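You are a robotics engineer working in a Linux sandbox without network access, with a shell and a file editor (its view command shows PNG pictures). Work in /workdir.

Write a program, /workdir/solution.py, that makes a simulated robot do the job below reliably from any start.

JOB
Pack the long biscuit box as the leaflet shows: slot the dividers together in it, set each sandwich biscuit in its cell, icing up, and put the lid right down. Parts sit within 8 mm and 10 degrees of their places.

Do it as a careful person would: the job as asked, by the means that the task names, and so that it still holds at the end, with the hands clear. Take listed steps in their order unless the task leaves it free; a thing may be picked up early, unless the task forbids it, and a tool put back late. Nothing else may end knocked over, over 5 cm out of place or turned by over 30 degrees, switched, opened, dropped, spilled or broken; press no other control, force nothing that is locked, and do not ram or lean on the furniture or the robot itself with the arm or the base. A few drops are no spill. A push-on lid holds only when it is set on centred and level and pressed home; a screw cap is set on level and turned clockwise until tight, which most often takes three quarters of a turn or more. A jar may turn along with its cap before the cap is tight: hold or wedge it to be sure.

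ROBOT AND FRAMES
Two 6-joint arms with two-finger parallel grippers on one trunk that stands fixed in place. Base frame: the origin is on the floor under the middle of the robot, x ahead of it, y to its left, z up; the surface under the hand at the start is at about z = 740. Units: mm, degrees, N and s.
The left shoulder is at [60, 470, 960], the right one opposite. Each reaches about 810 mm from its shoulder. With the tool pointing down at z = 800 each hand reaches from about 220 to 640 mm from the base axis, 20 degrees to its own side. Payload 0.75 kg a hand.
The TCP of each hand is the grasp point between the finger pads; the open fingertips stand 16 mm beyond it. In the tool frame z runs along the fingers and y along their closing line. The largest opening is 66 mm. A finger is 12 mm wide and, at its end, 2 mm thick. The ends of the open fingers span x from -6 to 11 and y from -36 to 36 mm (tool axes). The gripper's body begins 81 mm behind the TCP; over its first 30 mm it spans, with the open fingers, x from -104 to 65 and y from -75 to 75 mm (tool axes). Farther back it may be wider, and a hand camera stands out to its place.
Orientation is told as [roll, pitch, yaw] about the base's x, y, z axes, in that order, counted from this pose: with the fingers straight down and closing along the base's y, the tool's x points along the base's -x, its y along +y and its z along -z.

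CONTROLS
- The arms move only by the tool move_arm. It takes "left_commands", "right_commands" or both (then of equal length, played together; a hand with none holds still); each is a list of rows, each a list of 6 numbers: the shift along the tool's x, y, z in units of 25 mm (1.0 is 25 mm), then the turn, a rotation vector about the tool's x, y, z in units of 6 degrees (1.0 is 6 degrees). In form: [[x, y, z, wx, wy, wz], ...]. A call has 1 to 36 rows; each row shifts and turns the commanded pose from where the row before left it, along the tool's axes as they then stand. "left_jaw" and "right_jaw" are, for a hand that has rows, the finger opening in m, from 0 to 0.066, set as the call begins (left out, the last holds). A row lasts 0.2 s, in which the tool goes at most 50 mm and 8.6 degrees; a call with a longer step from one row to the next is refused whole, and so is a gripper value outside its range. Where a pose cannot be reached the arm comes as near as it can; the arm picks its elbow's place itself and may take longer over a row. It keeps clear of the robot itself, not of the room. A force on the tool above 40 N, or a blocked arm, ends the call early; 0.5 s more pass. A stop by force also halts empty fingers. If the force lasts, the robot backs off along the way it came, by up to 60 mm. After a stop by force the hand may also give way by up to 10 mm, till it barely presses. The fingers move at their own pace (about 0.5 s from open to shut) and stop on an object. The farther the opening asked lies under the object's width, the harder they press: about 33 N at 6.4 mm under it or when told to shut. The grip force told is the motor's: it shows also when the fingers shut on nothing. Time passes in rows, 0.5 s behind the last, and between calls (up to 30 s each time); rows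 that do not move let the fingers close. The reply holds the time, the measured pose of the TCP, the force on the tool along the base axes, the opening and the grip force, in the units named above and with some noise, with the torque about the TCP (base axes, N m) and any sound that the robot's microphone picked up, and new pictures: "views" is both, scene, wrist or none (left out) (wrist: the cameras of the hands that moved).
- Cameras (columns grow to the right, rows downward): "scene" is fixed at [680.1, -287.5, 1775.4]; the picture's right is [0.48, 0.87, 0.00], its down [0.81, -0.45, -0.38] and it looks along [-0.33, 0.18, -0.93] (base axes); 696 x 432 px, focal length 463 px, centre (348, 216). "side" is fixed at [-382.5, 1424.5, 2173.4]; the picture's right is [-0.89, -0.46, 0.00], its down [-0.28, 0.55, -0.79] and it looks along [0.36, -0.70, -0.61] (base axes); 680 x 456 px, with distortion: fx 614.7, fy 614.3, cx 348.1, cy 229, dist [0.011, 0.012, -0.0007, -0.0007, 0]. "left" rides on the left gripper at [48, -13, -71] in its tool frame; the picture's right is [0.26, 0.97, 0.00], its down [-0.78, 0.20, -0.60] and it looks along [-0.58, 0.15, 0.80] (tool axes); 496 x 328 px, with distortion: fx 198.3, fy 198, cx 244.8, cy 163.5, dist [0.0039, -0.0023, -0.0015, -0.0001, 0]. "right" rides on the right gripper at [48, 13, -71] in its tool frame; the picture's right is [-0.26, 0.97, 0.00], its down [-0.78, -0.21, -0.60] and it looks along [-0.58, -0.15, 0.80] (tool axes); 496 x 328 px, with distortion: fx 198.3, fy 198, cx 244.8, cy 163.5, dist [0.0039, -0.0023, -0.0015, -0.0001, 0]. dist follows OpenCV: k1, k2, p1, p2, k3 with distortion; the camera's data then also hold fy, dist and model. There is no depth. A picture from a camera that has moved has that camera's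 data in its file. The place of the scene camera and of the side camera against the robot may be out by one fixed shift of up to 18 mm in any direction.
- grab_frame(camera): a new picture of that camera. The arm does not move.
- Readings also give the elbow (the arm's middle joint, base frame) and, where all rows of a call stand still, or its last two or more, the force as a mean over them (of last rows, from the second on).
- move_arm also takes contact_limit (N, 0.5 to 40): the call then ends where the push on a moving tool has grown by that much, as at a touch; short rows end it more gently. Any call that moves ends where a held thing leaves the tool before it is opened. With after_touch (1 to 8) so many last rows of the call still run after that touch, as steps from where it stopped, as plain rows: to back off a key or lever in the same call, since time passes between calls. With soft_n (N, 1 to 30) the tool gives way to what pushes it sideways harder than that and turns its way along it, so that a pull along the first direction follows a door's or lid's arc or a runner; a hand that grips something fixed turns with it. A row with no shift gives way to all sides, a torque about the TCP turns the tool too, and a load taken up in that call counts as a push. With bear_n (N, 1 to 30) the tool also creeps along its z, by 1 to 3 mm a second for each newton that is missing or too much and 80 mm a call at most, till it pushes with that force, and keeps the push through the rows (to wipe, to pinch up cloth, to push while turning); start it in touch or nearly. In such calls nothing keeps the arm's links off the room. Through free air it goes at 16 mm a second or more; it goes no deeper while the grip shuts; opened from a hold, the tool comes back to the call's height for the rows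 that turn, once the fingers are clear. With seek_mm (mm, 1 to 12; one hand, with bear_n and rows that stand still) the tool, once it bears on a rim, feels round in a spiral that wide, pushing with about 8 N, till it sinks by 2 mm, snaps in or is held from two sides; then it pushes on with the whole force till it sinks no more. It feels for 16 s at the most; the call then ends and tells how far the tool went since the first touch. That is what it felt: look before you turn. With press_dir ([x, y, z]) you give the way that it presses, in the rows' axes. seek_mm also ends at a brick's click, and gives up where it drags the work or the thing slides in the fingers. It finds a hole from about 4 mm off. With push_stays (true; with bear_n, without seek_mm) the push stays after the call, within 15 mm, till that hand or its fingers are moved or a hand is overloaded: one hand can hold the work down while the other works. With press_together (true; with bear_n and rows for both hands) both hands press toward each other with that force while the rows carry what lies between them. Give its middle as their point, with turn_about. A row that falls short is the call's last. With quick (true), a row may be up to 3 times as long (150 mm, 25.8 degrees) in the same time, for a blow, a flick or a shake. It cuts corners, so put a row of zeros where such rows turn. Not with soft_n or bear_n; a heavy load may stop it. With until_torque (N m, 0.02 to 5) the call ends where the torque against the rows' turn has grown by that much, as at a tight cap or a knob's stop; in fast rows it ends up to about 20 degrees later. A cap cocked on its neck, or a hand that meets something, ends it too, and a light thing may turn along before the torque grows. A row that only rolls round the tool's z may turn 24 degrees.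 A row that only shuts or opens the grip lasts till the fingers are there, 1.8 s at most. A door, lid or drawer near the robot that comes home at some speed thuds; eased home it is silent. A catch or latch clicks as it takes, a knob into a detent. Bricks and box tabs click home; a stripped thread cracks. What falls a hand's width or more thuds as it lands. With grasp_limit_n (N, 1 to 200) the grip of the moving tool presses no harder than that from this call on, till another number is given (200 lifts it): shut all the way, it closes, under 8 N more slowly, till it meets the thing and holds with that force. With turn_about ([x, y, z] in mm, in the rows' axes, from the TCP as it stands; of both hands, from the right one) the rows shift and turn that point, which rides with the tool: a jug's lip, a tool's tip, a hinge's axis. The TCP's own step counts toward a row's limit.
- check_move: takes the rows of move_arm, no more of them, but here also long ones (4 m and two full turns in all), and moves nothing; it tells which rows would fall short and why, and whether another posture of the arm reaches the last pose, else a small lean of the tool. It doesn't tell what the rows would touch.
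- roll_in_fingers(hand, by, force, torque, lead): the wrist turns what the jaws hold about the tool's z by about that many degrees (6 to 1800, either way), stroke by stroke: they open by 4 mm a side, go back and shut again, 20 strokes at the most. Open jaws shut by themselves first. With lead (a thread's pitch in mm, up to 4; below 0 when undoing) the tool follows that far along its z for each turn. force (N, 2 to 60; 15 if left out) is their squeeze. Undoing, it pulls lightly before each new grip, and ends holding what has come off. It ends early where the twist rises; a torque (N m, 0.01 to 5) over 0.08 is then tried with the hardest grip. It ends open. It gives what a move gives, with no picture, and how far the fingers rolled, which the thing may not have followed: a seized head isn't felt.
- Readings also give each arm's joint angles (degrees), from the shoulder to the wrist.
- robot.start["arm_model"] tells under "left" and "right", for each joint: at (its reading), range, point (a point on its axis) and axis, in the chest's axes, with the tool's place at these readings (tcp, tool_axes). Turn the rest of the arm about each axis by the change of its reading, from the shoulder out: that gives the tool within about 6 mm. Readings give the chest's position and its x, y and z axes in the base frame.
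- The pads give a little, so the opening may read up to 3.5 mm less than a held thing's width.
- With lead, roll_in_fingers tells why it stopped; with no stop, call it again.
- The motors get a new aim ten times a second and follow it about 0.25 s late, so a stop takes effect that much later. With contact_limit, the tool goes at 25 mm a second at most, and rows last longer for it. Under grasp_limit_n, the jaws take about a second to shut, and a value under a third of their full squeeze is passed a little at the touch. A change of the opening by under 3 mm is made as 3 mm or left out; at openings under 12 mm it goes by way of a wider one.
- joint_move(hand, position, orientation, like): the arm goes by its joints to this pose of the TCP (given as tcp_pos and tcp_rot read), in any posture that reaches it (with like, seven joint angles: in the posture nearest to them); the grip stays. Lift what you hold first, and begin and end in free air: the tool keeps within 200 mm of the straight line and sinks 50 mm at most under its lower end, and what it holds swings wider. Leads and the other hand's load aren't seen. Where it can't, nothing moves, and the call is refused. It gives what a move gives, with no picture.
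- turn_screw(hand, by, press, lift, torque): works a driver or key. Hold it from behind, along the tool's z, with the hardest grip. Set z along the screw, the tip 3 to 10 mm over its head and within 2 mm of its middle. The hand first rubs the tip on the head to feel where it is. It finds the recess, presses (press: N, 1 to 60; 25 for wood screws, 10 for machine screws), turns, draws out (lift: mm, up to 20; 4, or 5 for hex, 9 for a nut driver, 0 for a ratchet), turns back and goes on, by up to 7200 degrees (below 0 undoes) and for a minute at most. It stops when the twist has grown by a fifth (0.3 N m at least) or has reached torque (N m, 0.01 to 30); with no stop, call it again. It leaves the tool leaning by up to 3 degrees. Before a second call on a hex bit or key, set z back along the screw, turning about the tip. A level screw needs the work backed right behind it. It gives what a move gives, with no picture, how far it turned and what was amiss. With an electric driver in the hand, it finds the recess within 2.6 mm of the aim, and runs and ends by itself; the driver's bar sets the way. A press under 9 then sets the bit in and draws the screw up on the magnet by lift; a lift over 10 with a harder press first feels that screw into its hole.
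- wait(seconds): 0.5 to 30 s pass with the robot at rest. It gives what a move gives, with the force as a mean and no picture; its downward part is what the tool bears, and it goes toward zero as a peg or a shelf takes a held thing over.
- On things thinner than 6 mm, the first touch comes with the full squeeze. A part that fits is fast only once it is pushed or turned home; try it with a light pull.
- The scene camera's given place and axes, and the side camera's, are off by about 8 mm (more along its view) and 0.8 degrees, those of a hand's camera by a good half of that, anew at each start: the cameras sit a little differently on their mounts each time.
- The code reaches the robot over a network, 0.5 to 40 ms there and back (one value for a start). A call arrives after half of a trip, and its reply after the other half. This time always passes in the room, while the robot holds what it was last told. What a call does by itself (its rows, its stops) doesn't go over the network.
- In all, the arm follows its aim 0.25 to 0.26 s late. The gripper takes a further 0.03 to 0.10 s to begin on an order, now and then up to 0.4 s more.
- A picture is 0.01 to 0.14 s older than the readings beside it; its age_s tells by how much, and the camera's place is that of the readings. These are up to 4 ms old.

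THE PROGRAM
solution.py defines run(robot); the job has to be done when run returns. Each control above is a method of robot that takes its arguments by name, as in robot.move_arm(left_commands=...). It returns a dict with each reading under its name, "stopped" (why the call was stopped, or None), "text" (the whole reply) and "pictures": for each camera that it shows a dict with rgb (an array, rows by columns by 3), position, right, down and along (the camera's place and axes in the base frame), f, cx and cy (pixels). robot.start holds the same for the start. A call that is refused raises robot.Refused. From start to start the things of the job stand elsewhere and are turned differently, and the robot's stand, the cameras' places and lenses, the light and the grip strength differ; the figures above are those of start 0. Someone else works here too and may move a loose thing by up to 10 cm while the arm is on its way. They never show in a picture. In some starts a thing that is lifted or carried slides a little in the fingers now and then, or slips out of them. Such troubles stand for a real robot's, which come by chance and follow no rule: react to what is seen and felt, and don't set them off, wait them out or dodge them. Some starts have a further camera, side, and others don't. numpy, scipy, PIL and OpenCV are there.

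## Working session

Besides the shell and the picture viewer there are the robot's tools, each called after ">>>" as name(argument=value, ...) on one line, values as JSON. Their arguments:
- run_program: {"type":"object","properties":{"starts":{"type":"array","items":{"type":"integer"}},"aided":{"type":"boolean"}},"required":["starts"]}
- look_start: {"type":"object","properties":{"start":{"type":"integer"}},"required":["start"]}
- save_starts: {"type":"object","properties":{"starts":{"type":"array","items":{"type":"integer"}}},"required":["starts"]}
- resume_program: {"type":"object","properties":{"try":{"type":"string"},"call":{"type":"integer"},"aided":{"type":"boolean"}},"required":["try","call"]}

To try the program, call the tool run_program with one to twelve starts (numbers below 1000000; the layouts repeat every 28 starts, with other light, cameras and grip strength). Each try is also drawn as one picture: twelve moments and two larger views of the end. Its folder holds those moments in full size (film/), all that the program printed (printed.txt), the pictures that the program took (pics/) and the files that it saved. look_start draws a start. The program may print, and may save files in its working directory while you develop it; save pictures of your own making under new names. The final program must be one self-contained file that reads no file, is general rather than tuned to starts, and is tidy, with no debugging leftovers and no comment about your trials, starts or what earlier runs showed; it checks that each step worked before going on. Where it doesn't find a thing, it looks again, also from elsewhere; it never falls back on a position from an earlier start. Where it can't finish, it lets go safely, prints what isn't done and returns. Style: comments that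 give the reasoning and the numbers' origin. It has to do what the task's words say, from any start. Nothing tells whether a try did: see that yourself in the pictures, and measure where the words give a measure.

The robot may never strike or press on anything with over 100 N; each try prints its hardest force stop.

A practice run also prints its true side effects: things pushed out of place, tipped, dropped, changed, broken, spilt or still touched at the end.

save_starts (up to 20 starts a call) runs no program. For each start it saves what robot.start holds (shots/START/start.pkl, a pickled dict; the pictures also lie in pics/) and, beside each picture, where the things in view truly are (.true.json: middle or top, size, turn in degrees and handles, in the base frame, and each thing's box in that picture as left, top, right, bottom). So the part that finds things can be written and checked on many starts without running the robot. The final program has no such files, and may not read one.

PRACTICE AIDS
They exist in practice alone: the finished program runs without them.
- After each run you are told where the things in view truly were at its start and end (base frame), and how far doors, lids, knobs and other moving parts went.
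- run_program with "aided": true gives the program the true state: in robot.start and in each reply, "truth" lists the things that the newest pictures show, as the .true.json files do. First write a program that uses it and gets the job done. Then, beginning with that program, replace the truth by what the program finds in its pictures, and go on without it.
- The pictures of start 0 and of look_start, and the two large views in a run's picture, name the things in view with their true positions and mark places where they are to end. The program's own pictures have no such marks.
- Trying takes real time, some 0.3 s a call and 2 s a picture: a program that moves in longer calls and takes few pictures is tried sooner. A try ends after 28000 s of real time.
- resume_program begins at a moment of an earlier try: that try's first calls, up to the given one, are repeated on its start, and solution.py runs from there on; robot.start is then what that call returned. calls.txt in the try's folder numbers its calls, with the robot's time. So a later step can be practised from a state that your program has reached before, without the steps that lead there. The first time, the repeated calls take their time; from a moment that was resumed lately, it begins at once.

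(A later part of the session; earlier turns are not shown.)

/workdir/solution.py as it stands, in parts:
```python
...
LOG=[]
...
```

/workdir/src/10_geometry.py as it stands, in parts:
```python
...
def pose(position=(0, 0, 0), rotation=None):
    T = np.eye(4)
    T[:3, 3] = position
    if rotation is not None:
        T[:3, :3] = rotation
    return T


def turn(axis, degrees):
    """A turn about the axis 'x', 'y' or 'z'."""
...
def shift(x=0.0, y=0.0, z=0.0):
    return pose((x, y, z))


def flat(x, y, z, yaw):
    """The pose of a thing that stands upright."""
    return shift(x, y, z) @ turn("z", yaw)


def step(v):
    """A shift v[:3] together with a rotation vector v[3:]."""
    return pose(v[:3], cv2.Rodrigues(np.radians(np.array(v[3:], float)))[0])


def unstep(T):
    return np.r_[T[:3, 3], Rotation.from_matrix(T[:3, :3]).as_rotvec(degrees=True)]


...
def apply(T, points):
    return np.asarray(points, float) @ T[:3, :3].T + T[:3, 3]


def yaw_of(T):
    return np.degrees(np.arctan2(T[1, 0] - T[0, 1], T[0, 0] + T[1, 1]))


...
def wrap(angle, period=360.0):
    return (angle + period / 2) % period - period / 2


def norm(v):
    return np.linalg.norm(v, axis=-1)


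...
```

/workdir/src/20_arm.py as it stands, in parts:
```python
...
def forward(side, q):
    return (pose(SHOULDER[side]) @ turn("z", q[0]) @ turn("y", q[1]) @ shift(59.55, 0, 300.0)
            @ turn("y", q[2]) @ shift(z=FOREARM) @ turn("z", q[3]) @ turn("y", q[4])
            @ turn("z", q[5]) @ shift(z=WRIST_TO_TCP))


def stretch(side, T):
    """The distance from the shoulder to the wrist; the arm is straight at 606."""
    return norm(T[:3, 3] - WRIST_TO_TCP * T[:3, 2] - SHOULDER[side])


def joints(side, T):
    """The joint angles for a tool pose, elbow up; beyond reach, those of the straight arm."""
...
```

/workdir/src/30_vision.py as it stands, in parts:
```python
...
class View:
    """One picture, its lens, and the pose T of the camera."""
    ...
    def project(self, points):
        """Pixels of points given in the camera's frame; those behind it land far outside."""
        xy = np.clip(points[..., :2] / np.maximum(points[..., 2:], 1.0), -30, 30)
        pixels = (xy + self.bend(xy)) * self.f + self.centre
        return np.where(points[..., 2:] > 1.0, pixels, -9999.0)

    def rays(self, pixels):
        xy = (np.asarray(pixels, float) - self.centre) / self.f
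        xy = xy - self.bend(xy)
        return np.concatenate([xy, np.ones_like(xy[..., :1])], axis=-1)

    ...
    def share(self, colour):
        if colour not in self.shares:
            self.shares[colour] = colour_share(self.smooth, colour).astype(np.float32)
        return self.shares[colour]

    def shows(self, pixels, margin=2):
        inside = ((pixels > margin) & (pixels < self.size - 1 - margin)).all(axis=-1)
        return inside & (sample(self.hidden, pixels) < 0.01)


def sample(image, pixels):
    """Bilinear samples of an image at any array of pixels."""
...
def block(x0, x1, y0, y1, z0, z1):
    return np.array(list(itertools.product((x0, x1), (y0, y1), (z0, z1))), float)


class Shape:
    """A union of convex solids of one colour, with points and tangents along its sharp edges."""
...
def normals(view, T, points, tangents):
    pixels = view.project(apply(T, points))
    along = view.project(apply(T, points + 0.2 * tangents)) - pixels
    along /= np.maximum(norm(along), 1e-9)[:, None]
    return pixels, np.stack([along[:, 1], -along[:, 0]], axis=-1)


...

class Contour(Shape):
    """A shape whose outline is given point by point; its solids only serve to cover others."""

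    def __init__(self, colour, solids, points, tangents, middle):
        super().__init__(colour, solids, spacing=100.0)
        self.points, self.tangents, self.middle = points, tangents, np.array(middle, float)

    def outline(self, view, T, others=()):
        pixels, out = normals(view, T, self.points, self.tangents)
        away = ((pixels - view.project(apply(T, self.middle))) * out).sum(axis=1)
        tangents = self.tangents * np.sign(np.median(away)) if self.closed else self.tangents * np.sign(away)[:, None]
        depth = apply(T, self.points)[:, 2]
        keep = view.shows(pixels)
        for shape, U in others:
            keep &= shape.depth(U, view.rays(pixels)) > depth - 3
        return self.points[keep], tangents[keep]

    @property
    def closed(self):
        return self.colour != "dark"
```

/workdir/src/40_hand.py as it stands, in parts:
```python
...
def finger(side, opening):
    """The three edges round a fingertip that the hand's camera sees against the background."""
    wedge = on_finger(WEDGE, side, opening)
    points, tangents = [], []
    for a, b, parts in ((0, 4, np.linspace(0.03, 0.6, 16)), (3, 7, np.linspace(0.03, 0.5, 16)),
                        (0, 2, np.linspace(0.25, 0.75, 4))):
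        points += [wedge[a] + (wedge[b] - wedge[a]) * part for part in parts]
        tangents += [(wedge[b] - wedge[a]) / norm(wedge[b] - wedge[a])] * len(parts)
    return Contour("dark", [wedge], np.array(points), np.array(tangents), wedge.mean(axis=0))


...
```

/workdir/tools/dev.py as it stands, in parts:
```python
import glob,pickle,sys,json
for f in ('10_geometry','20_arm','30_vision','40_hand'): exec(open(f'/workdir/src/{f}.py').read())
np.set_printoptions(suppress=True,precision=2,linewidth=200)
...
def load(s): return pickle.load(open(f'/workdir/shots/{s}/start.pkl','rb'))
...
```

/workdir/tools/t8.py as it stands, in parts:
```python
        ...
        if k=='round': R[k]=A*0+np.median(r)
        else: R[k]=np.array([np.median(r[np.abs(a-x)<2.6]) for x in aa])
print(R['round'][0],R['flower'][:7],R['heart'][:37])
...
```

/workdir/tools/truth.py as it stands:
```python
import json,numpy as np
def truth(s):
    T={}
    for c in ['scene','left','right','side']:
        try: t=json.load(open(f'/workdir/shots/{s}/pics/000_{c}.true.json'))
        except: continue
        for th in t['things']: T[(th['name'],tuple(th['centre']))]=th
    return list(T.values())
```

View /workdir/v/a.png

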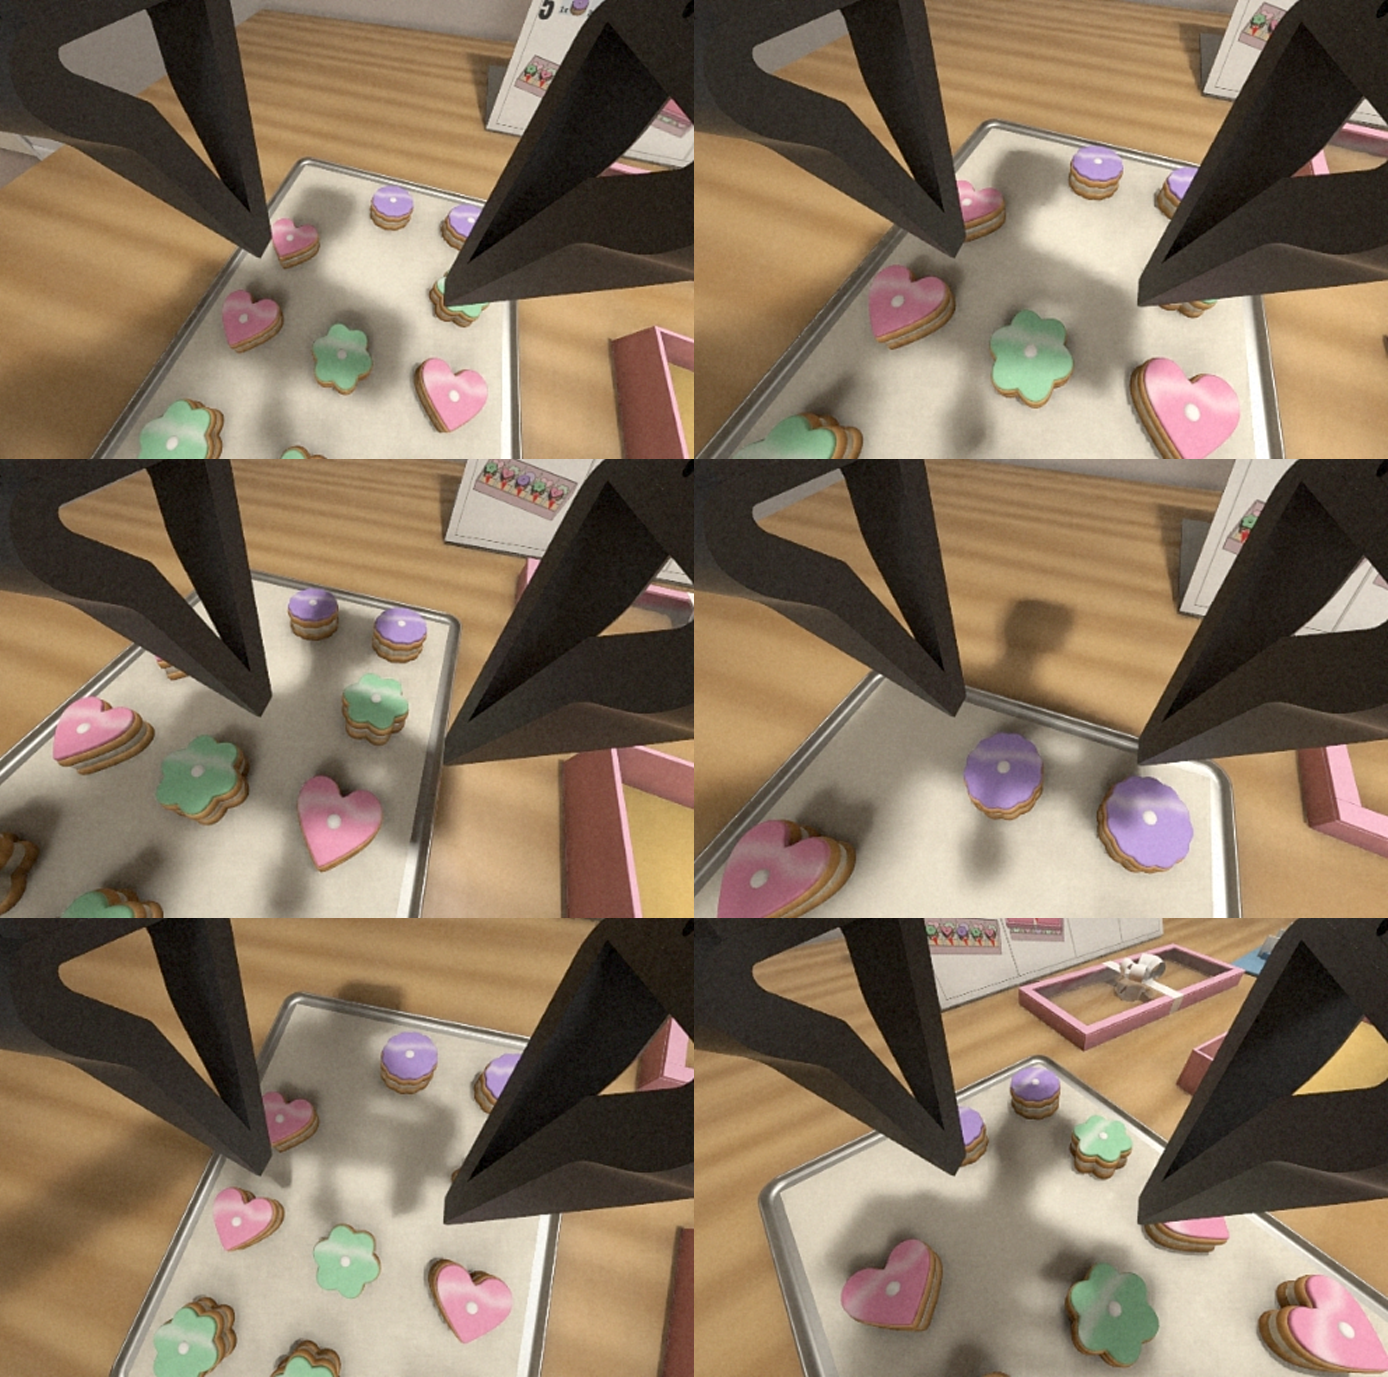

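```bash
cd /workdir; sed -i 's/np.median(r\[np.abs(a-x)<2.6\])/np.median(r[np.argsort(np.abs(a-x))[:14]])/' tools/t8.py; rm v/a.png; python3 tools/t8.py | tail -4
```

```text
[ 0.91  0.12 -3.44  0.41 -1.49 -0.61] 300 0.69
[-0.12 -0.26 -2.06 -1.21 -0.88 -0.6 ] 301 0.74
17.413064639811317 [14.66 15.16 15.98 16.84 17.57 18.01 18.21] [10.66 10.66 11.98 13.74 16.19 17.72 18.9  19.89 20.53 20.91 21.08 20.91 20.61 20.13 19.44 18.75 17.93 17.09 16.27 15.46 14.79 14.2  13.69 13.36 13.05 12.89 12.79 12.75 12.81 12.99 13.17 13.47 13.94
 14.57 15.19 16.09 16.09]
```

View /workdir/v/a.png

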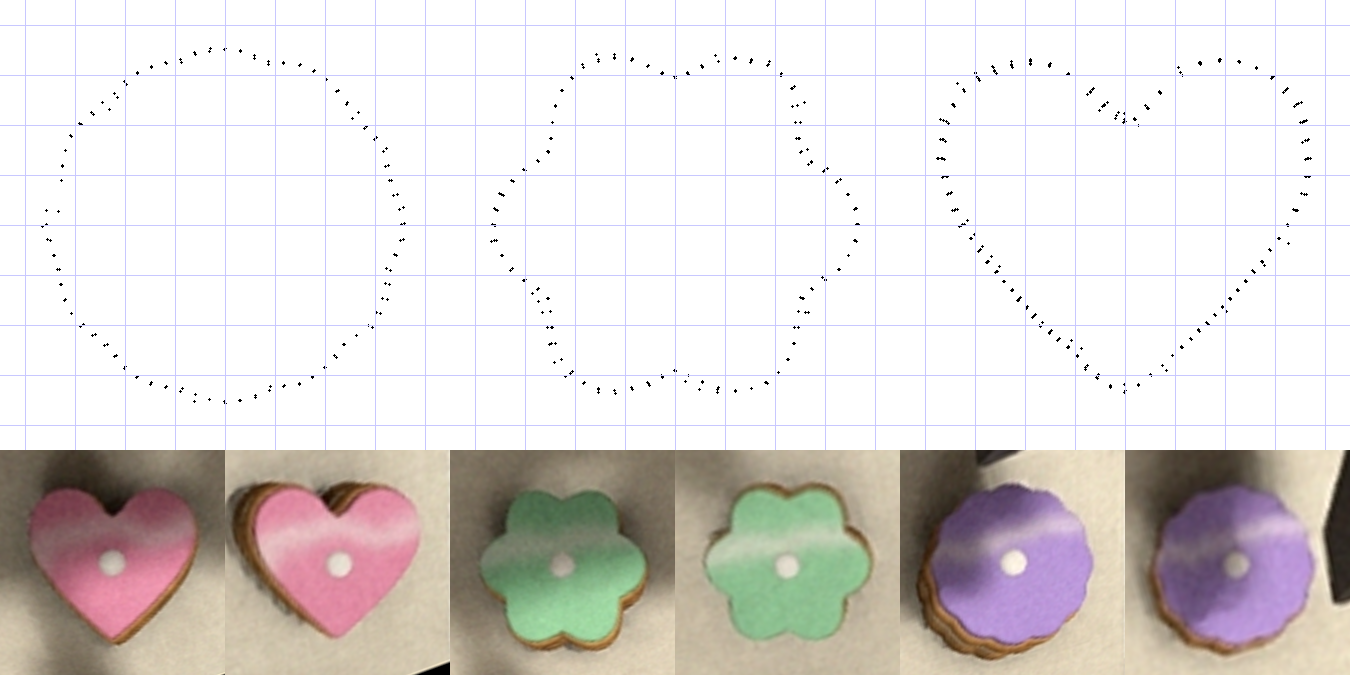

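```bash
cd /workdir; python3 - <<'E'
import pickle,glob,re
s=pickle.load(open('shots/0/start.pkl','rb'))
for j in s['arm_model']['right']['joints'] if 'joints' in s['arm_model']['right'] else s['arm_model']['right']: print(j)
seen=set()
for f in glob.glob('runs/*/keep.pkl'):
    K=pickle.load(open(f,'rb'))
    for k in K:
        r=k.get('r',k) if isinstance(k,dict) else None
        if not r or 'text' not in r: continue
        for l in r['text'].split('\n'):
            key=re.sub(r'[-\d.]+','#',l)
            if key not in seen: seen.add(key);print(f[5:8],l[:260],'|',r['stopped'])
E
cat > tools/lay.py <<'E'
exec(open('/workdir/tools/truth.py').read())
for s in range(28):
    T=truth(s);b=[t for t in T if 'box' in t['name']];l=[t for t in T if 'long div' in t['name']];sh=np.array([t['centre'] for t in T if 'short' in t['name']]);bi=np.array([t['centre'] for t in T if 'sand' in t['name']])
    f=lambda t:(t[0]['centre'][:2],t[0]['yaw']+90) if t else None
    print(s,f(b),f(l),sh.mean(0)[:2].round(),[t['yaw'] for t in T if 'short' in t['name']][0],bi.mean(0)[:2].round(),[t['yaw']+90 for t in T if 'sand' in t['name']][0])
E
python3 tools/lay.py
```

```text
at
range
point
axis
slides
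tcp
tool_axes
006 time: 1.5 | None
006 left_tcp_pos: [300.7, 297.5, 998.2] | None
006 left_tcp_rot: [-0.3, 0.0, 0.3] | None
006 left_contact_force: [3.9, -3.4, 1.2] | None
006 left_moment: [0.06, 0.03, 0.04] | None
006 left_opening: 66.0 | None
006 left_grip_force: 0.1 | None
006 left_joint angles: [35.4, -10.6, 0.0, 113.7, 0.3, 76.8, 35.6] | None
006 left_elbow: [62.9, 468.1, 1266.0] | None
006 right_tcp_pos: [268.6, -107.1, 1075.1] | None
006 right_tcp_rot: [-0.9, 0.5, 0.3] | None
006 right_contact_force: [2.1, 3.7, 2.4] | None
006 right_moment: [-0.06, -0.02, -0.04] | None
006 right_opening: 66.0 | None
006 right_grip_force: 0.0 | None
006 right_joint angles: [60.1, 12.8, 0.0, 70.5, 0.1, 97.8, 59.8] | None
006 right_elbow: [121.9, -361.9, 1238.9] | None
006 left joints allow a turn about the tool's z of: [210.0, -140.0] | None
006 chest position: [0.0, 0.1, 959.9] | None
006 chest axes: [[1.0, 0.0, 0.0], [0.0, 1.0, 0.0], [0.0, 0.0, 1.0]] | None
006 right joints allow a turn about the tool's z of: [120.0, -220.0] | None
006 left_mean force: [3.64, -3.57, 1.06] | None
006 right_mean force: [0.17, 0.92, 2.23] | None
004 right hand out of reach, approached as far as the arm can: row 2 (row 2: the arm is stretched; short by 35.0 mm and 0.0 degrees) | None
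005 right hand out of reach, approached as far as the arm can: row 5 (row 5: joint 6 at its end (1 is at the shoulder); short by 1.0 mm and 7.0 degrees) | None
009 left hand out of reach, approached as far as the arm can: row 5 (row 5: joint 2 at its end (1 is at the shoulder); short by 5.0 mm and 2.0 degrees) | None
0 ([369.0, -132.0], -8.0) ([331.0, -439.0], 0.0) [ 461. -439.] 0.0 [393. 164.] -3.0
1 ([410.0, -16.0], 19.0) ([389.0, -333.0], -11.0) [ 516. -358.] -11.0 [480. 288.] 0.0
2 ([365.0, -78.0], -16.0) ([337.0, -412.0], 12.0) [ 464. -386.] 12.0 [404. 223.] -1.0
3 ([392.0, -104.0], 1.0) ([340.0, -449.0], 14.0) [ 466. -418.] 14.0 [403. 166.] 4.0
4 ([445.0, -66.0], -6.0) ([424.0, -367.0], 0.0) [ 554. -368.] 0.0 [481. 210.] -4.0
5 ([469.0, -163.0], -2.0) ([420.0, -496.0], 201.0) [ 588. -457.] 4.0 [529. 118.] 4.0
6 ([365.0, -124.0], -11.0) ([337.0, -433.0], -1.0) [ 467. -435.] -1.0 [391. 195.] -14.0
7 ([379.0, -155.0], 8.0) ([379.0, -524.0], 25.0) [ 497. -470.] 25.0 [420. 124.] -6.0
8 ([372.0, -60.0], 5.0) ([315.0, -402.0], 183.0) [ 504. -367.] 7.0 [414. 238.] 14.0
9 ([473.0, -119.0], -9.0) ([443.0, -420.0], -14.0) [ 568. -480.] -24.0 [533. 175.] 8.0
10 ([375.0, -110.0], -15.0) ([368.0, -447.0], 6.0) [ 497. -433.] 6.0 [396. 179.] 1.0
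11 ([492.0, -148.0], 3.0) ([432.0, -457.0], -12.0) [ 559. -484.] -12.0 [519. 138.] -11.0
12 ([381.0, -140.0], 5.0) ([355.0, -490.0], 15.0) [ 481. -457.] 15.0 [414. 135.] -6.0
13 ([371.0, -177.0], 10.0) ([368.0, -480.0], -8.0) [ 497. -498.] -8.0 [422. 125.] 12.0
14 ([374.0, 8.0], 6.0) ([343.0, -357.0], 7.0) [ 472. -342.] 7.0 [397. 272.] -3.0
15 ([359.0, -172.0], 7.0) ([346.0, -476.0], 3.0) [ 476. -469.] 3.0 [390. 127.] -5.0
16 ([429.0, -136.0], -4.0) ([416.0, -474.0], 7.0) [ 545. -458.] 7.0 [480. 142.] 11.0
17 ([430.0, 6.0], -3.0) ([359.0, -345.0], -15.0) [ 510. -322.] -8.0 [466. 280.] -7.0
18 ([438.0, -24.0], -1.0) ([365.0, -400.0], -17.0) [ 532. -392.] -6.0 [463. 240.] -2.0
19 ([332.0, -125.0], 0.0) ([260.0, -418.0], 152.0) [ 408. -462.] -13.0 [363. 163.] 5.0
20 ([391.0, -104.0], 8.0) ([357.0, -459.0], 20.0) [ 480. -414.] 20.0 [411. 164.] -3.0
21 ([440.0, -85.0], 1.0) ([418.0, -381.0], -1.0) [ 548. -384.] -1.0 [455. 226.] 9.0
22 ([360.0, -50.0], -2.0) ([368.0, -363.0], 2.0) [ 498. -358.] 2.0 [419. 240.] -1.0
23 ([426.0, -170.0], -10.0) ([373.0, -557.0], -7.0) [ 537. -478.] 7.0 [451. 121.] -4.0
24 ([428.0, -60.0], 11.0) ([377.0, -368.0], -6.0) [ 506. -382.] -6.0 [487. 218.] 1.0
25 ([357.0, -115.0], -4.0) ([366.0, -447.0], 195.0) [ 507. -448.] 2.0 [422. 186.] -3.0
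26 ([411.0, -118.0], -19.0) ([400.0, -470.0], 179.0) [ 542. -449.] -4.0 [477. 182.] 17.0
27 ([361.0, -107.0], -3.0) ([342.0, -412.0], 1.0) [ 472. -409.] 1.0 [401. 163.] 3.0
```

```bash
cd /workdir; python3 - <<'E'
import pickle
s=pickle.load(open('shots/0/start.pkl','rb'))
print(s['arm_model']['right']['range'],s['arm_model']['right']['at'],s['arm_model']['right']['slides'])
E
python3 - <<'E'
import re
p='/workdir/src/30_vision.py';t=open(p).read()
i=t.index('class Contour(Shape):')
t=t[:i]+'''class Contour(Shape):
    """A shape whose outline is given point by point, each with a point inside the shape."""

    def __init__(self, colour, solid, points, tangents, insides):
        super().__init__(colour, [solid], spacing=100.0)
        self.points, self.tangents, self.insides = points, tangents, insides

    def outline(self, view, T, others=()):
        pixels, out = normals(view, T, self.points, self.tangents)
        away = ((pixels - view.project(apply(T, self.insides))) * out).sum(axis=1)
        depth = apply(T, self.points)[:, 2]
        keep = view.shows(pixels)
        for shape, U in others:
            keep &= shape.depth(U, view.rays(pixels)) > depth - 3
        return self.points[keep], (self.tangents * np.sign(away)[:, None])[keep]

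'''
open(p,'w').write(t)
p='/workdir/src/40_hand.py';t=open(p).read()
t=t.replace('Contour("dark", [wedge],','Contour("dark", wedge,')
open(p,'w').write(t)
E
cat > src/50_things.py <<'E'
# ---------------------------------------------------------------------------------------------
# The things, as measured in the hands' cameras. Each has its origin under its middle, with z up,
# y along the box and x toward the box's back.
# ---------------------------------------------------------------------------------------------

RIM, FLOOR = 34.4, 3.6
CARD_HEIGHT = 26.0
PITCH = 51.6
LID_HEIGHT = 18.5
BISCUIT_HEIGHT = 20.5
MAT, TRAY = TABLE + 6, TABLE + 4


def frame(half_width, half_length, breadth, bottom, inner_bottom, top):
    """Four mitred walls."""
    corners = [(1, 1), (1, -1), (-1, -1), (-1, 1)]
    return [np.array([(sx * (half_width - inward), sy * (half_length - inward), z)
                      for sx, sy in (corners[i], corners[i - 1])
                      for inward, z in ((0, bottom), (0, top), (breadth, inner_bottom), (breadth, top))])
            for i in range(4)]


def ring(half_width, half_length):
    return [(sx * half_width, sy * half_length) for sx, sy in ((1, 1), (1, -1), (-1, -1), (-1, 1), (1, 1))]


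def circle(radius):
    return [(radius * np.cos(a), radius * np.sin(a)) for a in np.linspace(0, 2 * np.pi, 17)]


class Kind:
    """What one sort of thing looks like, and the turn (period) that leaves it the same.

    For search(), its colour shows at the heights levels along the lines on, and not along the
    lines off.
    """

    def __init__(self, name, shape, period, levels, on, off):
        self.name, self.shape, self.period = name, shape, period
        self.levels, self.on, self.off = levels, on, off
        self.radius = norm(shape.corners[:, :2]).max()


def biscuit_kind(name, colour, period, radius):
    """A biscuit is known by its icing, whose radius is given over the angle from the back."""
    angles = np.arange(-177.5, 180, 5)
    rim = np.c_[np.cos(np.radians(angles)), np.sin(np.radians(angles)), 0 * angles] * radius(angles)[:, None]
    tangents = np.roll(rim, -1, axis=0) - np.roll(rim, 1, axis=0)
    tangents /= norm(tangents)[:, None]
    top = np.array([0, 0, BISCUIT_HEIGHT])
    # The baked part stands out by 1.3 mm round the icing.
    body = np.vstack([1.07 * rim[::6], 1.07 * rim[::6] + top])
    shape = Contour(colour, body, rim + top, tangents, rim + top + np.cross((0, 0, 1), tangents))
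    loop = np.vstack([rim, rim[:1]])[:, :2]
    return Kind(name, shape, period, [BISCUIT_HEIGHT], [0.4 * loop, 0.75 * loop], [1.35 * loop])


BOX = Kind("box", Shape("pink", frame(53.5, 131.5, 2.5, 0, FLOOR, RIM)), 180, [RIM - 2, RIM - 16],
           [ring(52, 130)], [ring(42, 120), ring(62, 140)])
LID = Kind("lid", Shape("pink", frame(57, 135, 2, 0, 0, LID_HEIGHT)
                        + frame(57, 135, 10.3, LID_HEIGHT - 1.5, LID_HEIGHT - 1.5, LID_HEIGHT)),
           180, [LID_HEIGHT], [ring(52, 130)], [ring(36, 114), ring(68, 146)])
ZIGZAG = np.array([(-50, 127), (0, 127), (0, -127), (50, -127)])
LONG = Kind("long divider", Shape("card", [block(-1, 1, -128, 128, 0, CARD_HEIGHT),
                                           block(-50, 0, 126, 128, 0, CARD_HEIGHT),
                                           block(0, 50, -128, -126, 0, CARD_HEIGHT)]),
            180, [CARD_HEIGHT - 2, CARD_HEIGHT - 12], [ZIGZAG], [ZIGZAG + 9, ZIGZAG - 9])
SHORT = Kind("short divider", Shape("card", [block(-50, 50, -1, 1, 0, CARD_HEIGHT)]),
             180, [CARD_HEIGHT - 2, CARD_HEIGHT - 12], [[(-48, 0), (48, 0)]],
             [[(-48, 9), (48, 9)], [(-48, -9), (48, -9)], [(57, 0), (90, 0)], [(-57, 0), (-90, 0)]])
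HEART = biscuit_kind("heart", "rose", 360, lambda a: np.interp(
    np.abs(a), np.arange(0, 181, 10), [10.0, 12.0, 16.2, 18.9, 20.5, 21.1, 20.6, 19.4, 17.9, 16.3, 14.8,
                                       13.7, 13.05, 12.8, 12.8, 13.2, 13.9, 15.2, 16.8]))
FLOWER = biscuit_kind("flower", "green", 60, lambda a: 14.65 + 3.55 * np.abs(np.sin(np.radians(3 * a))) ** 1.4)
ROUND = biscuit_kind("round biscuit", "lilac", 0, lambda a: 17.4 + 0 * a)


class Thing:
    def __init__(self, kind, T):
        self.kind, self.T = kind, T


def search(view, kind, base, middle, radius, grid=2.0):
    """Likely poses of a kind of thing that stands on the level base, the best first.

    The picture is laid flat at each of the kind's levels. Only over the thing's footprint does
    its colour show at all of them, and that map is matched with the footprint at every turn.
    """
    half = int((kind.radius + 45) / grid)
    steps = np.arange(-2 * (half + int(radius / grid)), 2 * (half + int(radius / grid)) + 1) * grid / 2
    x, y = np.meshgrid(middle[0] + steps, middle[1] + steps, indexing="ij")
    pixels = [view.pixels(np.stack([x, y, 0 * x + base + z], axis=-1)) for z in kind.levels]
    seen = np.all([view.shows(p) for p in pixels], axis=0).astype(np.float32)
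    colour = np.min([sample(view.share(kind.shape.colour), p) for p in pixels], axis=0) * seen
    slack = 3 if kind.radius < 30 else 5
    maps = cv2.dilate(colour, np.ones((slack, slack), np.uint8))[::2, ::2], colour[::2, ::2]
    seen = np.ascontiguousarray(seen[::2, ::2])
    yaws = np.arange(0, max(kind.period, 1), min(np.degrees(4.0 / kind.radius), 10)) - kind.period / 2
    best, best_yaw = -1.0, 0.0
    for yaw in yaws:
        means = []
        for lines, image in zip((kind.on, kind.off), maps):
            stencil = np.zeros((2 * half + 1, 2 * half + 1), np.float32)
            cv2.polylines(stencil, [np.round((np.array(line) @ turn("z", yaw)[:2, :2].T / grid + half)[:, ::-1])
                                    .astype(np.int32) for line in lines], False, 1.0)
            total, visible = (cv2.matchTemplate(np.ascontiguousarray(m), stencil / stencil.sum(), cv2.TM_CCORR)
                              for m in (image * seen, seen))
            # A thing that is partly out of sight is judged by the part that shows.
            means.append(total / np.maximum(visible, 0.6))
        score = means[0] - 1.5 * means[1]
        best, best_yaw = np.maximum(best, score), np.where(score > best, yaw, best_yaw)
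    peaks = np.argwhere((best == cv2.dilate(best, np.ones((21, 21), np.uint8))) & (best > 0.15))
    found = [(best[i, j], flat(x[2 * (i + half), 0], y[0, 2 * (j + half)], base, best_yaw[i, j])) for i, j in peaks]
    return sorted(found, key=lambda f: -f[0])

E
sed -i "s/'40_hand')/'40_hand','50_things')/" tools/dev.py
cat > tools/t9.py <<'E'
exec(open('/workdir/tools/dev.py').read());exec(open('/workdir/tools/truth.py').read())
import time
for s in range(0,28):
    v=View(load(s)['pictures']['scene']);T=truth(s);line=f'{s:2d} '
    t0=time.time()
    for k,base,name,n in((BOX,TABLE,'biscuit box',2),(LID,TABLE,'biscuit box',2),(LONG,MAT,'long div',2),(SHORT,MAT,'short',5),(HEART,TRAY,'heart',5),(FLOWER,TRAY,'flower',5),(ROUND,TRAY,'round',3)):
        c=np.array([t['centre'][:2] for t in T if name in t['name']])
        mid={'box':(470,-90),'lid':(470,-90)}.get(k.name,(450,-430) if 'div' in k.name else (450,200))
        F=search(v,k,base,mid,230)
        line+=k.name[:2]+':'+' '.join(f"{int(sc*100)}{'' if norm(c-U[:2,3]).min()<32 else 'x'}" for sc,U in F[:n])+' | '
    print(line,round(time.time()-t0,1))
E
python3 tools/t9.py
```

```text
[[-175.0, 175.0], [-104.0, 70.0], [0.0, 0.0], [2.0, 178.0], [-175.0, 175.0], [-105.0, 126.0], [-175.0, 175.0]] [60.11, 12.76, 0.0, 70.46, 0.05, 98.07, 59.79] [False, False, False, False, False, False, False]
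 0 bo:81 65x | li:90 81x | lo:87 59x | sh:94 92 89 82x 79 | he:90 89 87 84 54x | fl:92 92 92 88 | ro:99 99 |  3.1
 1 bo:70x 45 | li:78x 49 | lo:92 74x | sh:95 90x 88 86 86 | he:91 89 88 88 61x | fl:82 82 82 81 | ro:99 99 |  3.0
 2 bo:72x 41 | li:85x 47 | lo:66x 60x | sh:93 92 92 92 82x | he:92 91 88 55x 54x | fl:92 91 90 72 | ro:99 98 |  3.1
 3 bo:57x 53x | li:63x 58x | lo:47 41x | sh:95 95 94 89x 87 | he:97 96 96 96 57x | fl:83 82 82 81 | ro:99 99 |  3.0
 4 bo:73x 57 | li:88x 65 | lo:51x 50x | sh:90 88 87 85 79x | he:92 91 89 88 57x | fl:77 77 77 75 | ro:99 99 |  2.9
 5 bo:76x 56 | li:91x 62 | lo:67 65x | sh:93 92 92 91 86x | he:93 93 92 91 55x | fl:90 90 90 89 | ro:99 99 |  3.0
 6 bo:79 38x | li:85 48x | lo:32x 30x | sh:61 58 45x 44 41x | he:96 87 86 86 64x | fl:71 65 64 61 15x | ro:99 98 20x |  3.0
 7 bo:50x 25 | li:68x 31x | lo:71 66x | sh:90 86 79x 78 76x | he:83 82 82 80 46x | fl:82 77 77 76 | ro:99 98 |  3.3
 8 bo:68 43x | li:77 48x | lo:63x 52x | sh:96 96 95 86 76x | he:93 88 88 84 69x | fl:91 89 86 86 | ro:99 54 |  3.1
 9 bo:80x 48 | li:86x 57 | lo:89 53x | sh:99 98 97 95 92x | he:95 95 94 94 60x | fl:94 94 93 93 | ro:99 99 |  3.1
10 bo:79x 37 | li:90x 42 | lo:92 61x | sh:97 95 93 91 88x | he:94 92 89 58 55x | fl:92 91 87 78 15x | ro:99 99 |  2.9
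11 bo:75x 48x | li:85x 54x | lo:73 56x | sh:94 91x 89x 87x 76x | he:92 90x 90 89x 42x | fl:93 90x 90x 89x | ro:99x 99x |  3.1
12 bo:62x 28 | li:76x 32x | lo:68 49x | sh:85 81 80 77 67x | he:90 88 86 85 50x | fl:83 80 79 77 | ro:99 98 |  3.1
13 bo:78 35x | li:85 37x | lo:43x 37 | sh:81x 76x 71 69x 69x | he:94 92 91 47x 33x | fl:75 74 68 68 22x | ro:99 99 |  3.3
14 bo:62x 43 | li:79x 49 | lo:55x 52x | sh:81 81 79x 79 75 | he:89 88 87 87 49x | fl:73 72 71 71 | ro:99 99 |  3.2
15 bo:54x 51 | li:59x 58 | lo:63 61x | sh:97 96 93 89 86x | he:96 94 32x 31x 31 | fl:95 94 93 | ro:98 98 |  3.3
16 bo:83 68x | li:93 82x | lo:69 45x | sh:86 81 73 71x 66x | he:81 80 80 79 47x | fl:77 76 76 74 | ro:99 99 |  3.2
17 bo:72x 39 | li:87x 47 | lo:71 57x | sh:90 86 77 73 73x | he:86 85 83 81 54x | fl:78 78 72 71 15x | ro:98 98 |  3.3
18 bo:68x 46 | li:79x 52 | lo:74 51x | sh:79 79x 78x 78x 77 | he:94 87 86 86 58x | fl:86 83 82 81 | ro:99 99 |  3.3
19 bo:60 37x | li:65 43x | lo:45x 41x | sh:92 88 87 77 63x | he:97 96 93 93 78x | fl:92 90 86 84 | ro:99 99 19x |  3.2
20 bo:77 69x | li:87 79x | lo:86 55x | sh:93 92 90 84 81x | he:93 92 91 90 70x | fl:80 80 76 73 | ro:99 99 |  3.2
21 bo:75x 44 | li:93x 52 | lo:76 58x | sh:86 84 82x 80x 79x | he:82 82 82 79 60x | fl:85 84 84 83 | ro:99 99 |  3.2
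22 bo:67x 44 | li:72x 49 | lo:61 49x | sh:97 96 96 93 90x | he:96 95 94 93 54x | fl:88 85 85 84 | ro:99 99 |  3.0
23 bo:78x 55 | li:85x 62 | lo:86 69x | sh:90 89x 88 86 84x | he:95 95 94 94 41x | fl:93 90 89 88 | ro:98 98 |  3.0
24 bo:75x 42 | li:84x 47 | lo:81 58x | sh:97 96 93 90 87x | he:92 91 90x 90x 59x | fl:92x 92 90 89x | ro:99x 99x |  2.9
25 bo:29 24x | li:52x 34 | lo:84 62x | sh:97 96 91 89 86x | he:84 82 71 68 42x | fl:91 85 73 65 | ro:99 97 17x |  3.1
26 bo:72x 54x | li:86x 59x | lo:80x 58x | sh:93x 93x 90x 88x 82x | he:87x 87x 64x 62x 59x | fl:93x 89x 89x 88x | ro:99x 99x |  3.0
27 bo:60 45x | li:66 53x | lo:53x 46x | sh:98 98 97 95 85x | he:94 93 91 67x 47x | fl:95 95 91 90 | ro:99 99 |  3.2
```

```bash
cd /workdir; cat > src/60_control.py <<'E'
# ---------------------------------------------------------------------------------------------
# Moving and looking with one arm.
# ---------------------------------------------------------------------------------------------

FULL_STRETCH = 604.0
JOINT_RANGE = np.array([(-175, 175), (-104, 70), (2, 178), (-175, 175), (-105, 126), (-175, 175)])
# Friction lets each joint trail its aim by about this much, either way, and the shoulder sags.
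TRAIL = np.array([0.2, 0.75, 0.4, 0.25, 0.2, 0.25])
SAG = np.array([0.0, -0.35, 0.1, -0.25, 0.0, 0.0])
# The true joint angles differ from the read ones by a fixed part and a part that varies with the
# posture (standard deviations, degrees).
FIXED_ERROR = np.array([0.7, 0.7, 0.7, 3.0, 3.0, 3.0])
VARYING_ERROR = np.array([0.15, 0.3, 0.3, 0.6, 0.6, 0.6])


class Trouble(Exception):
    """A step didn't work."""


def between(side, A, B, part):
    """A pose on the way from A to B. The wrist goes straight, so it stays within reach, and the
    hand turns the way round that the last joint allows."""
    wrists, yaws, leans = [], [], []
    for T in (A, B):
        q = joints(side, T)
        wrists.append(T[:3, 3] - WRIST_TO_TCP * T[:3, 2])
        yaws.append(q[0] - q[5] + wrap(yaw_of(T @ DOWN) - q[0] + q[5]))
        leans.append(unstep(turn("z", -yaws[-1]) @ T @ DOWN) * (0, 0, 0, 1, 1, 1))
    wrist, yaw, lean, height = ((1 - part) * a + part * b for a, b in (wrists, yaws, leans, (A[2, 3], B[2, 3])))
    T = turn("z", yaw) @ step(lean) @ DOWN
    T[:3, 3] = *(wrist + WRIST_TO_TCP * T[:3, 2])[:2], height
    return T


class Hand:
    """One arm. Poses given to it and told by it are true ones, as far as it has learnt them."""

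    def __init__(self, robot, side):
        self.robot, self.side = robot, side
        self.fixed, self.offset, self.spread = np.zeros(6), np.zeros(6), np.diag(FIXED_ERROR ** 2)
        self.lag = np.c_[SAG, TRAIL]
        self.lag_spread = np.array([np.diag([0.3, 0.3 * trail]) ** 2 for trail in TRAIL])
        self.mount = self.held = self.grip = self.seen_at = self.view = None
        self.note(robot.start)
        self.aim = self.q

    def note(self, reply):
        self.reply = reply
        angles = Rotation.from_euler("xyz", reply[self.side + "_tcp_rot"], degrees=True)
        self.read = pose(reply[self.side + "_tcp_pos"], angles.as_matrix()) @ DOWN
        self.q = joints(self.side, self.read)
        self.opening = reply[self.side + "_opening"]

    @property
    def T(self):
        return forward(self.side, self.q + self.offset)

    def reaches(self, T, margin=0.0):
        q = joints(self.side, T)
        return (stretch(self.side, T) < FULL_STRETCH - margin and q[4] > 5
                and (np.abs(q - JOINT_RANGE.mean(axis=1)) < np.ptp(JOINT_RANGE, axis=1) / 2 - 2 - margin).all())

    def play(self, aims, jaw=None, **options):
        """Sends a row for each of these joint aims. Tells whether they all ran."""
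        poses = [forward(self.side, q) for q in [self.aim] + aims]
        rows = [(unstep(inv(A) @ B) / (25, 25, 25, 6, 6, 6)).tolist() for A, B in zip(poses, poses[1:])]
        if jaw is not None:
            options[self.side + "_jaw"] = jaw / 1000
        for first in range(0, len(rows), 36):
            self.note(self.robot.move_arm(**{self.side + "_commands": rows[first:first + 36]}, **options))
            if self.reply["stopped"] or "out of reach" in self.reply["text"]:
                # The robot then goes on from where it has got to.
                self.aim = self.q
                return False
        self.aim = aims[-1]
        return True

    def move(self, *goals, pace=30.0, touching=False, jaw=None):
        """Goes through the goals at up to pace mm a row, each joint aimed ahead by its trail."""
        path, A = [], self.T
        for B in goals:
            if not self.reaches(B):
                raise Trouble(f"the {self.side} arm can't reach {B[:3, 3].round()}")
            probe = [between(self.side, A, B, part) for part in np.linspace(0, 1, 13)]
            moves = np.array([unstep(inv(a) @ b) for a, b in zip(probe, probe[1:])])
            rows = 12 * max(norm(moves[:, :3]).max() / pace, norm(moves[:, 3:]).max() / min(pace / 4, 6.0))
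            parts = np.linspace(0, 1, int(rows) + 2)[1:]
            if B is goals[-1]:
                # A joint that is eased to rest ends the same way behind its aim each time.
                parts = np.r_[parts[:-1], 1 - parts[0] * np.array([0.4, 0.12, 0.0])]
            path += [between(self.side, A, B, part) for part in parts]
            A = B
        aims, at, aim, way = [], self.q, self.aim, np.zeros(6)
        for T in path:
            q = joints(self.side, T) - self.offset
            moving = np.abs(q - at) > np.where(way * (q - at) > 0, 0, 0.06)
            way = np.where(moving, np.sign(q - at), way)
            at = np.where(moving, q, at)
            aim = np.where(moving, q + self.lag[:, 0] + way * self.lag[:, 1], aim)
            aims.append(aim)
        before = self.q
        done = self.play(aims, jaw)
        if done and not touching:
            self.learn_lag(way, before)
        return done

    def learn_lag(self, way, before):
        """A Kalman filter for each joint's sag and trail, from where it has come to rest."""
        travel = norm(self.q - before)
        for j in range(6):
            self.lag_spread[j] += np.diag([0.03, 0.01]) ** 2 * travel
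            if way[j] and abs(self.q[j] - before[j]) > 0.05:
                h = np.array([1.0, way[j]])
                gain = self.lag_spread[j] @ h / (h @ self.lag_spread[j] @ h + 0.1 ** 2)
                self.lag[j] += gain * (self.aim[j] - self.q[j] - h @ self.lag[j])
                self.lag_spread[j] -= np.outer(gain, h @ self.lag_spread[j])

E
cat > tools/build.sh <<'E'
#!/bin/bash
# build.sh [extra files...] : concatenates the library and the given files into solution.py
cd /workdir; cat "$@" > solution.py; python3 -m py_compile solution.py && wc -l solution.py
E
chmod +x tools/build.sh
cat > tools/e7.py <<'E'
import pickle
np.set_printoptions(suppress=True,precision=2,linewidth=200)
def run(robot):
    L=Hand(robot,'left');R=Hand(robot,'right');rng=np.random.default_rng(1);LOG=[]
    L.move(flat(300,400,1000,0)@DOWN)
    def mv(T,tag,**k):
        q0=R.q;a0=R.aim;R.move(T,**k);LOG.append(dict(tag=tag,goal=T,got=R.T,q0=q0,a0=a0,q=R.q,aim=R.aim,lag=R.lag.copy(),t=R.reply['time']))
    for i in range(22):
        while 1:
            T=flat(rng.uniform(300,520),rng.uniform(-450,0),890,rng.uniform(-60,120))@turn('y',-rng.choice([0,0,15,30]))@DOWN
            if R.reaches(T,8) and R.reaches(shift(z=-40)@T,8): break
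        mv(T,'long');mv(T,'c1',pace=5);mv(T,'c2',pace=5)
        T=shift(rng.normal()*3,rng.normal()*3,-25)@T;mv(T,'d25',pace=6);mv(T,'d25c',pace=5)
        T=shift(z=-12)@T;mv(T,'d12',pace=4)
    pickle.dump(LOG,open('keep.pkl','wb'))
E
tools/build.sh src/[1-6]*.py tools/e7.py
```

```text
678 solution.py
```

>>> run_program(starts=[0,3])

```text
start 0: the program ran to its end; ended at 224 s after 133 calls; force stops 0; side effects: none; picture: runs/011_start0/film.png
truly, at the start (base frame, mm): long biscuit box middle [369.0, -132.0, 757.0], turned -98.0 degrees; long divider middle [331.0, -439.0, 759.0], turned -90.0 degrees; short divider middle [460.0, -364.0, 759.0], turned 0.0 degrees; short divider middle [461.0, -414.0, 759.0], turned 0.0 degrees; short divider middle [461.0, -464.0, 759.0], turned 0.0 degrees; short divider middle [461.0, -514.0, 759.0], turned 0.0 degrees; heart sandwich biscuit middle [370.0, 106.0, 754.0], turned -93.0 degrees; flower sandwich biscuit middle [311.0, 242.0, 754.0], turned -93.0 degrees; round sandwich biscuit middle [505.0, 165.0, 754.0], turned -93.0 degrees; heart sandwich biscuit middle [377.0, 238.0, 754.0], turned -93.0 degrees; flower sandwich biscuit middle [436.0, 103.0, 754.0], turned -93.0 degrees; flower sandwich biscuit middle [308.0, 176.0, 754.0], turned -93.0 degrees; heart sandwich biscuit middle [443.0, 234.0, 754.0], turned -93.0 degrees; round sandwich biscuit middle [502.0, 99.0, 754.0], turned -93.0 degrees; flower sandwich biscuit middle [374.0, 172.0, 754.0], turned -93.0 degrees; heart sandwich biscuit middle [304.0, 110.0, 754.0], turned -93.0 degrees
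truly, at the end (base frame, mm): long biscuit box middle [369.0, -132.0, 757.0], turned -98.0 degrees; long divider middle [331.0, -439.0, 759.0], turned -90.0 degrees; short divider middle [460.0, -364.0, 759.0], turned 0.0 degrees; short divider middle [461.0, -414.0, 759.0], turned 0.0 degrees; short divider middle [461.0, -464.0, 759.0], turned 0.0 degrees; short divider middle [461.0, -514.0, 759.0], turned 0.0 degrees; heart sandwich biscuit middle [370.0, 106.0, 754.0], turned -93.0 degrees; flower sandwich biscuit middle [311.0, 242.0, 754.0], turned -93.0 degrees; round sandwich biscuit middle [505.0, 165.0, 754.0], turned -93.0 degrees; heart sandwich biscuit middle [377.0, 238.0, 754.0], turned -93.0 degrees; flower sandwich biscuit middle [436.0, 103.0, 754.0], turned -93.0 degrees; flower sandwich biscuit middle [308.0, 176.0, 754.0], turned -93.0 degrees; heart sandwich biscuit middle [443.0, 234.0, 754.0], turned -93.0 degrees; round sandwich biscuit middle [502.0, 99.0, 754.0], turned -93.0 degrees; flower sandwich biscuit middle [374.0, 172.0, 754.0], turned -93.0 degrees; heart sandwich biscuit middle [304.0, 110.0, 754.0], turned -93.0 degrees

start 3: the program ran to its end; ended at 223 s after 133 calls; force stops 0; side effects: none; picture: runs/011_start3/film.png
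truly, at the start (base frame, mm): long biscuit box middle [392.0, -104.0, 757.0], turned -89.0 degrees; long divider middle [340.0, -449.0, 759.0], turned -76.0 degrees; short divider middle [448.0, -345.0, 759.0], turned 14.0 degrees; short divider middle [460.0, -394.0, 759.0], turned 14.0 degrees; short divider middle [472.0, -443.0, 759.0], turned 14.0 degrees; short divider middle [484.0, -491.0, 759.0], turned 14.0 degrees; heart sandwich biscuit middle [388.0, 105.0, 754.0], turned -86.0 degrees; flower sandwich biscuit middle [312.0, 232.0, 754.0], turned -86.0 degrees; round sandwich biscuit middle [515.0, 181.0, 754.0], turned -86.0 degrees; heart sandwich biscuit middle [378.0, 237.0, 754.0], turned -86.0 degrees; flower sandwich biscuit middle [454.0, 110.0, 754.0], turned -86.0 degrees; flower sandwich biscuit middle [317.0, 166.0, 754.0], turned -86.0 degrees; heart sandwich biscuit middle [444.0, 242.0, 754.0], turned -86.0 degrees; round sandwich biscuit middle [519.0, 115.0, 754.0], turned -86.0 degrees; flower sandwich biscuit middle [383.0, 171.0, 754.0], turned -86.0 degrees; heart sandwich biscuit middle [322.0, 101.0, 754.0], turned -86.0 degrees
truly, at the end (base frame, mm): long biscuit box middle [392.0, -104.0, 757.0], turned -89.0 degrees; long divider middle [340.0, -449.0, 759.0], turned -76.0 degrees; short divider middle [448.0, -345.0, 759.0], turned 14.0 degrees; short divider middle [460.0, -394.0, 759.0], turned 14.0 degrees; short divider middle [472.0, -443.0, 759.0], turned 14.0 degrees; short divider middle [484.0, -491.0, 759.0], turned 14.0 degrees; heart sandwich biscuit middle [388.0, 105.0, 754.0], turned -86.0 degrees; flower sandwich biscuit middle [312.0, 232.0, 754.0], turned -86.0 degrees; round sandwich biscuit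 middle [515.0, 181.0, 754.0], turned -86.0 degrees; heart sandwich biscuit middle [378.0, 237.0, 754.0], turned -86.0 degrees; flower sandwich biscuit middle [454.0, 110.0, 754.0], turned -86.0 degrees; flower sandwich biscuit middle [317.0, 166.0, 754.0], turned -86.0 degrees; heart sandwich biscuit middle [444.0, 242.0, 754.0], turned -86.0 degrees; round sandwich biscuit middle [519.0, 115.0, 754.0], turned -86.0 degrees; flower sandwich biscuit middle [383.0, 171.0, 754.0], turned -86.0 degrees; heart sandwich biscuit middle [322.0, 101.0, 754.0], turned -86.0 degrees
```

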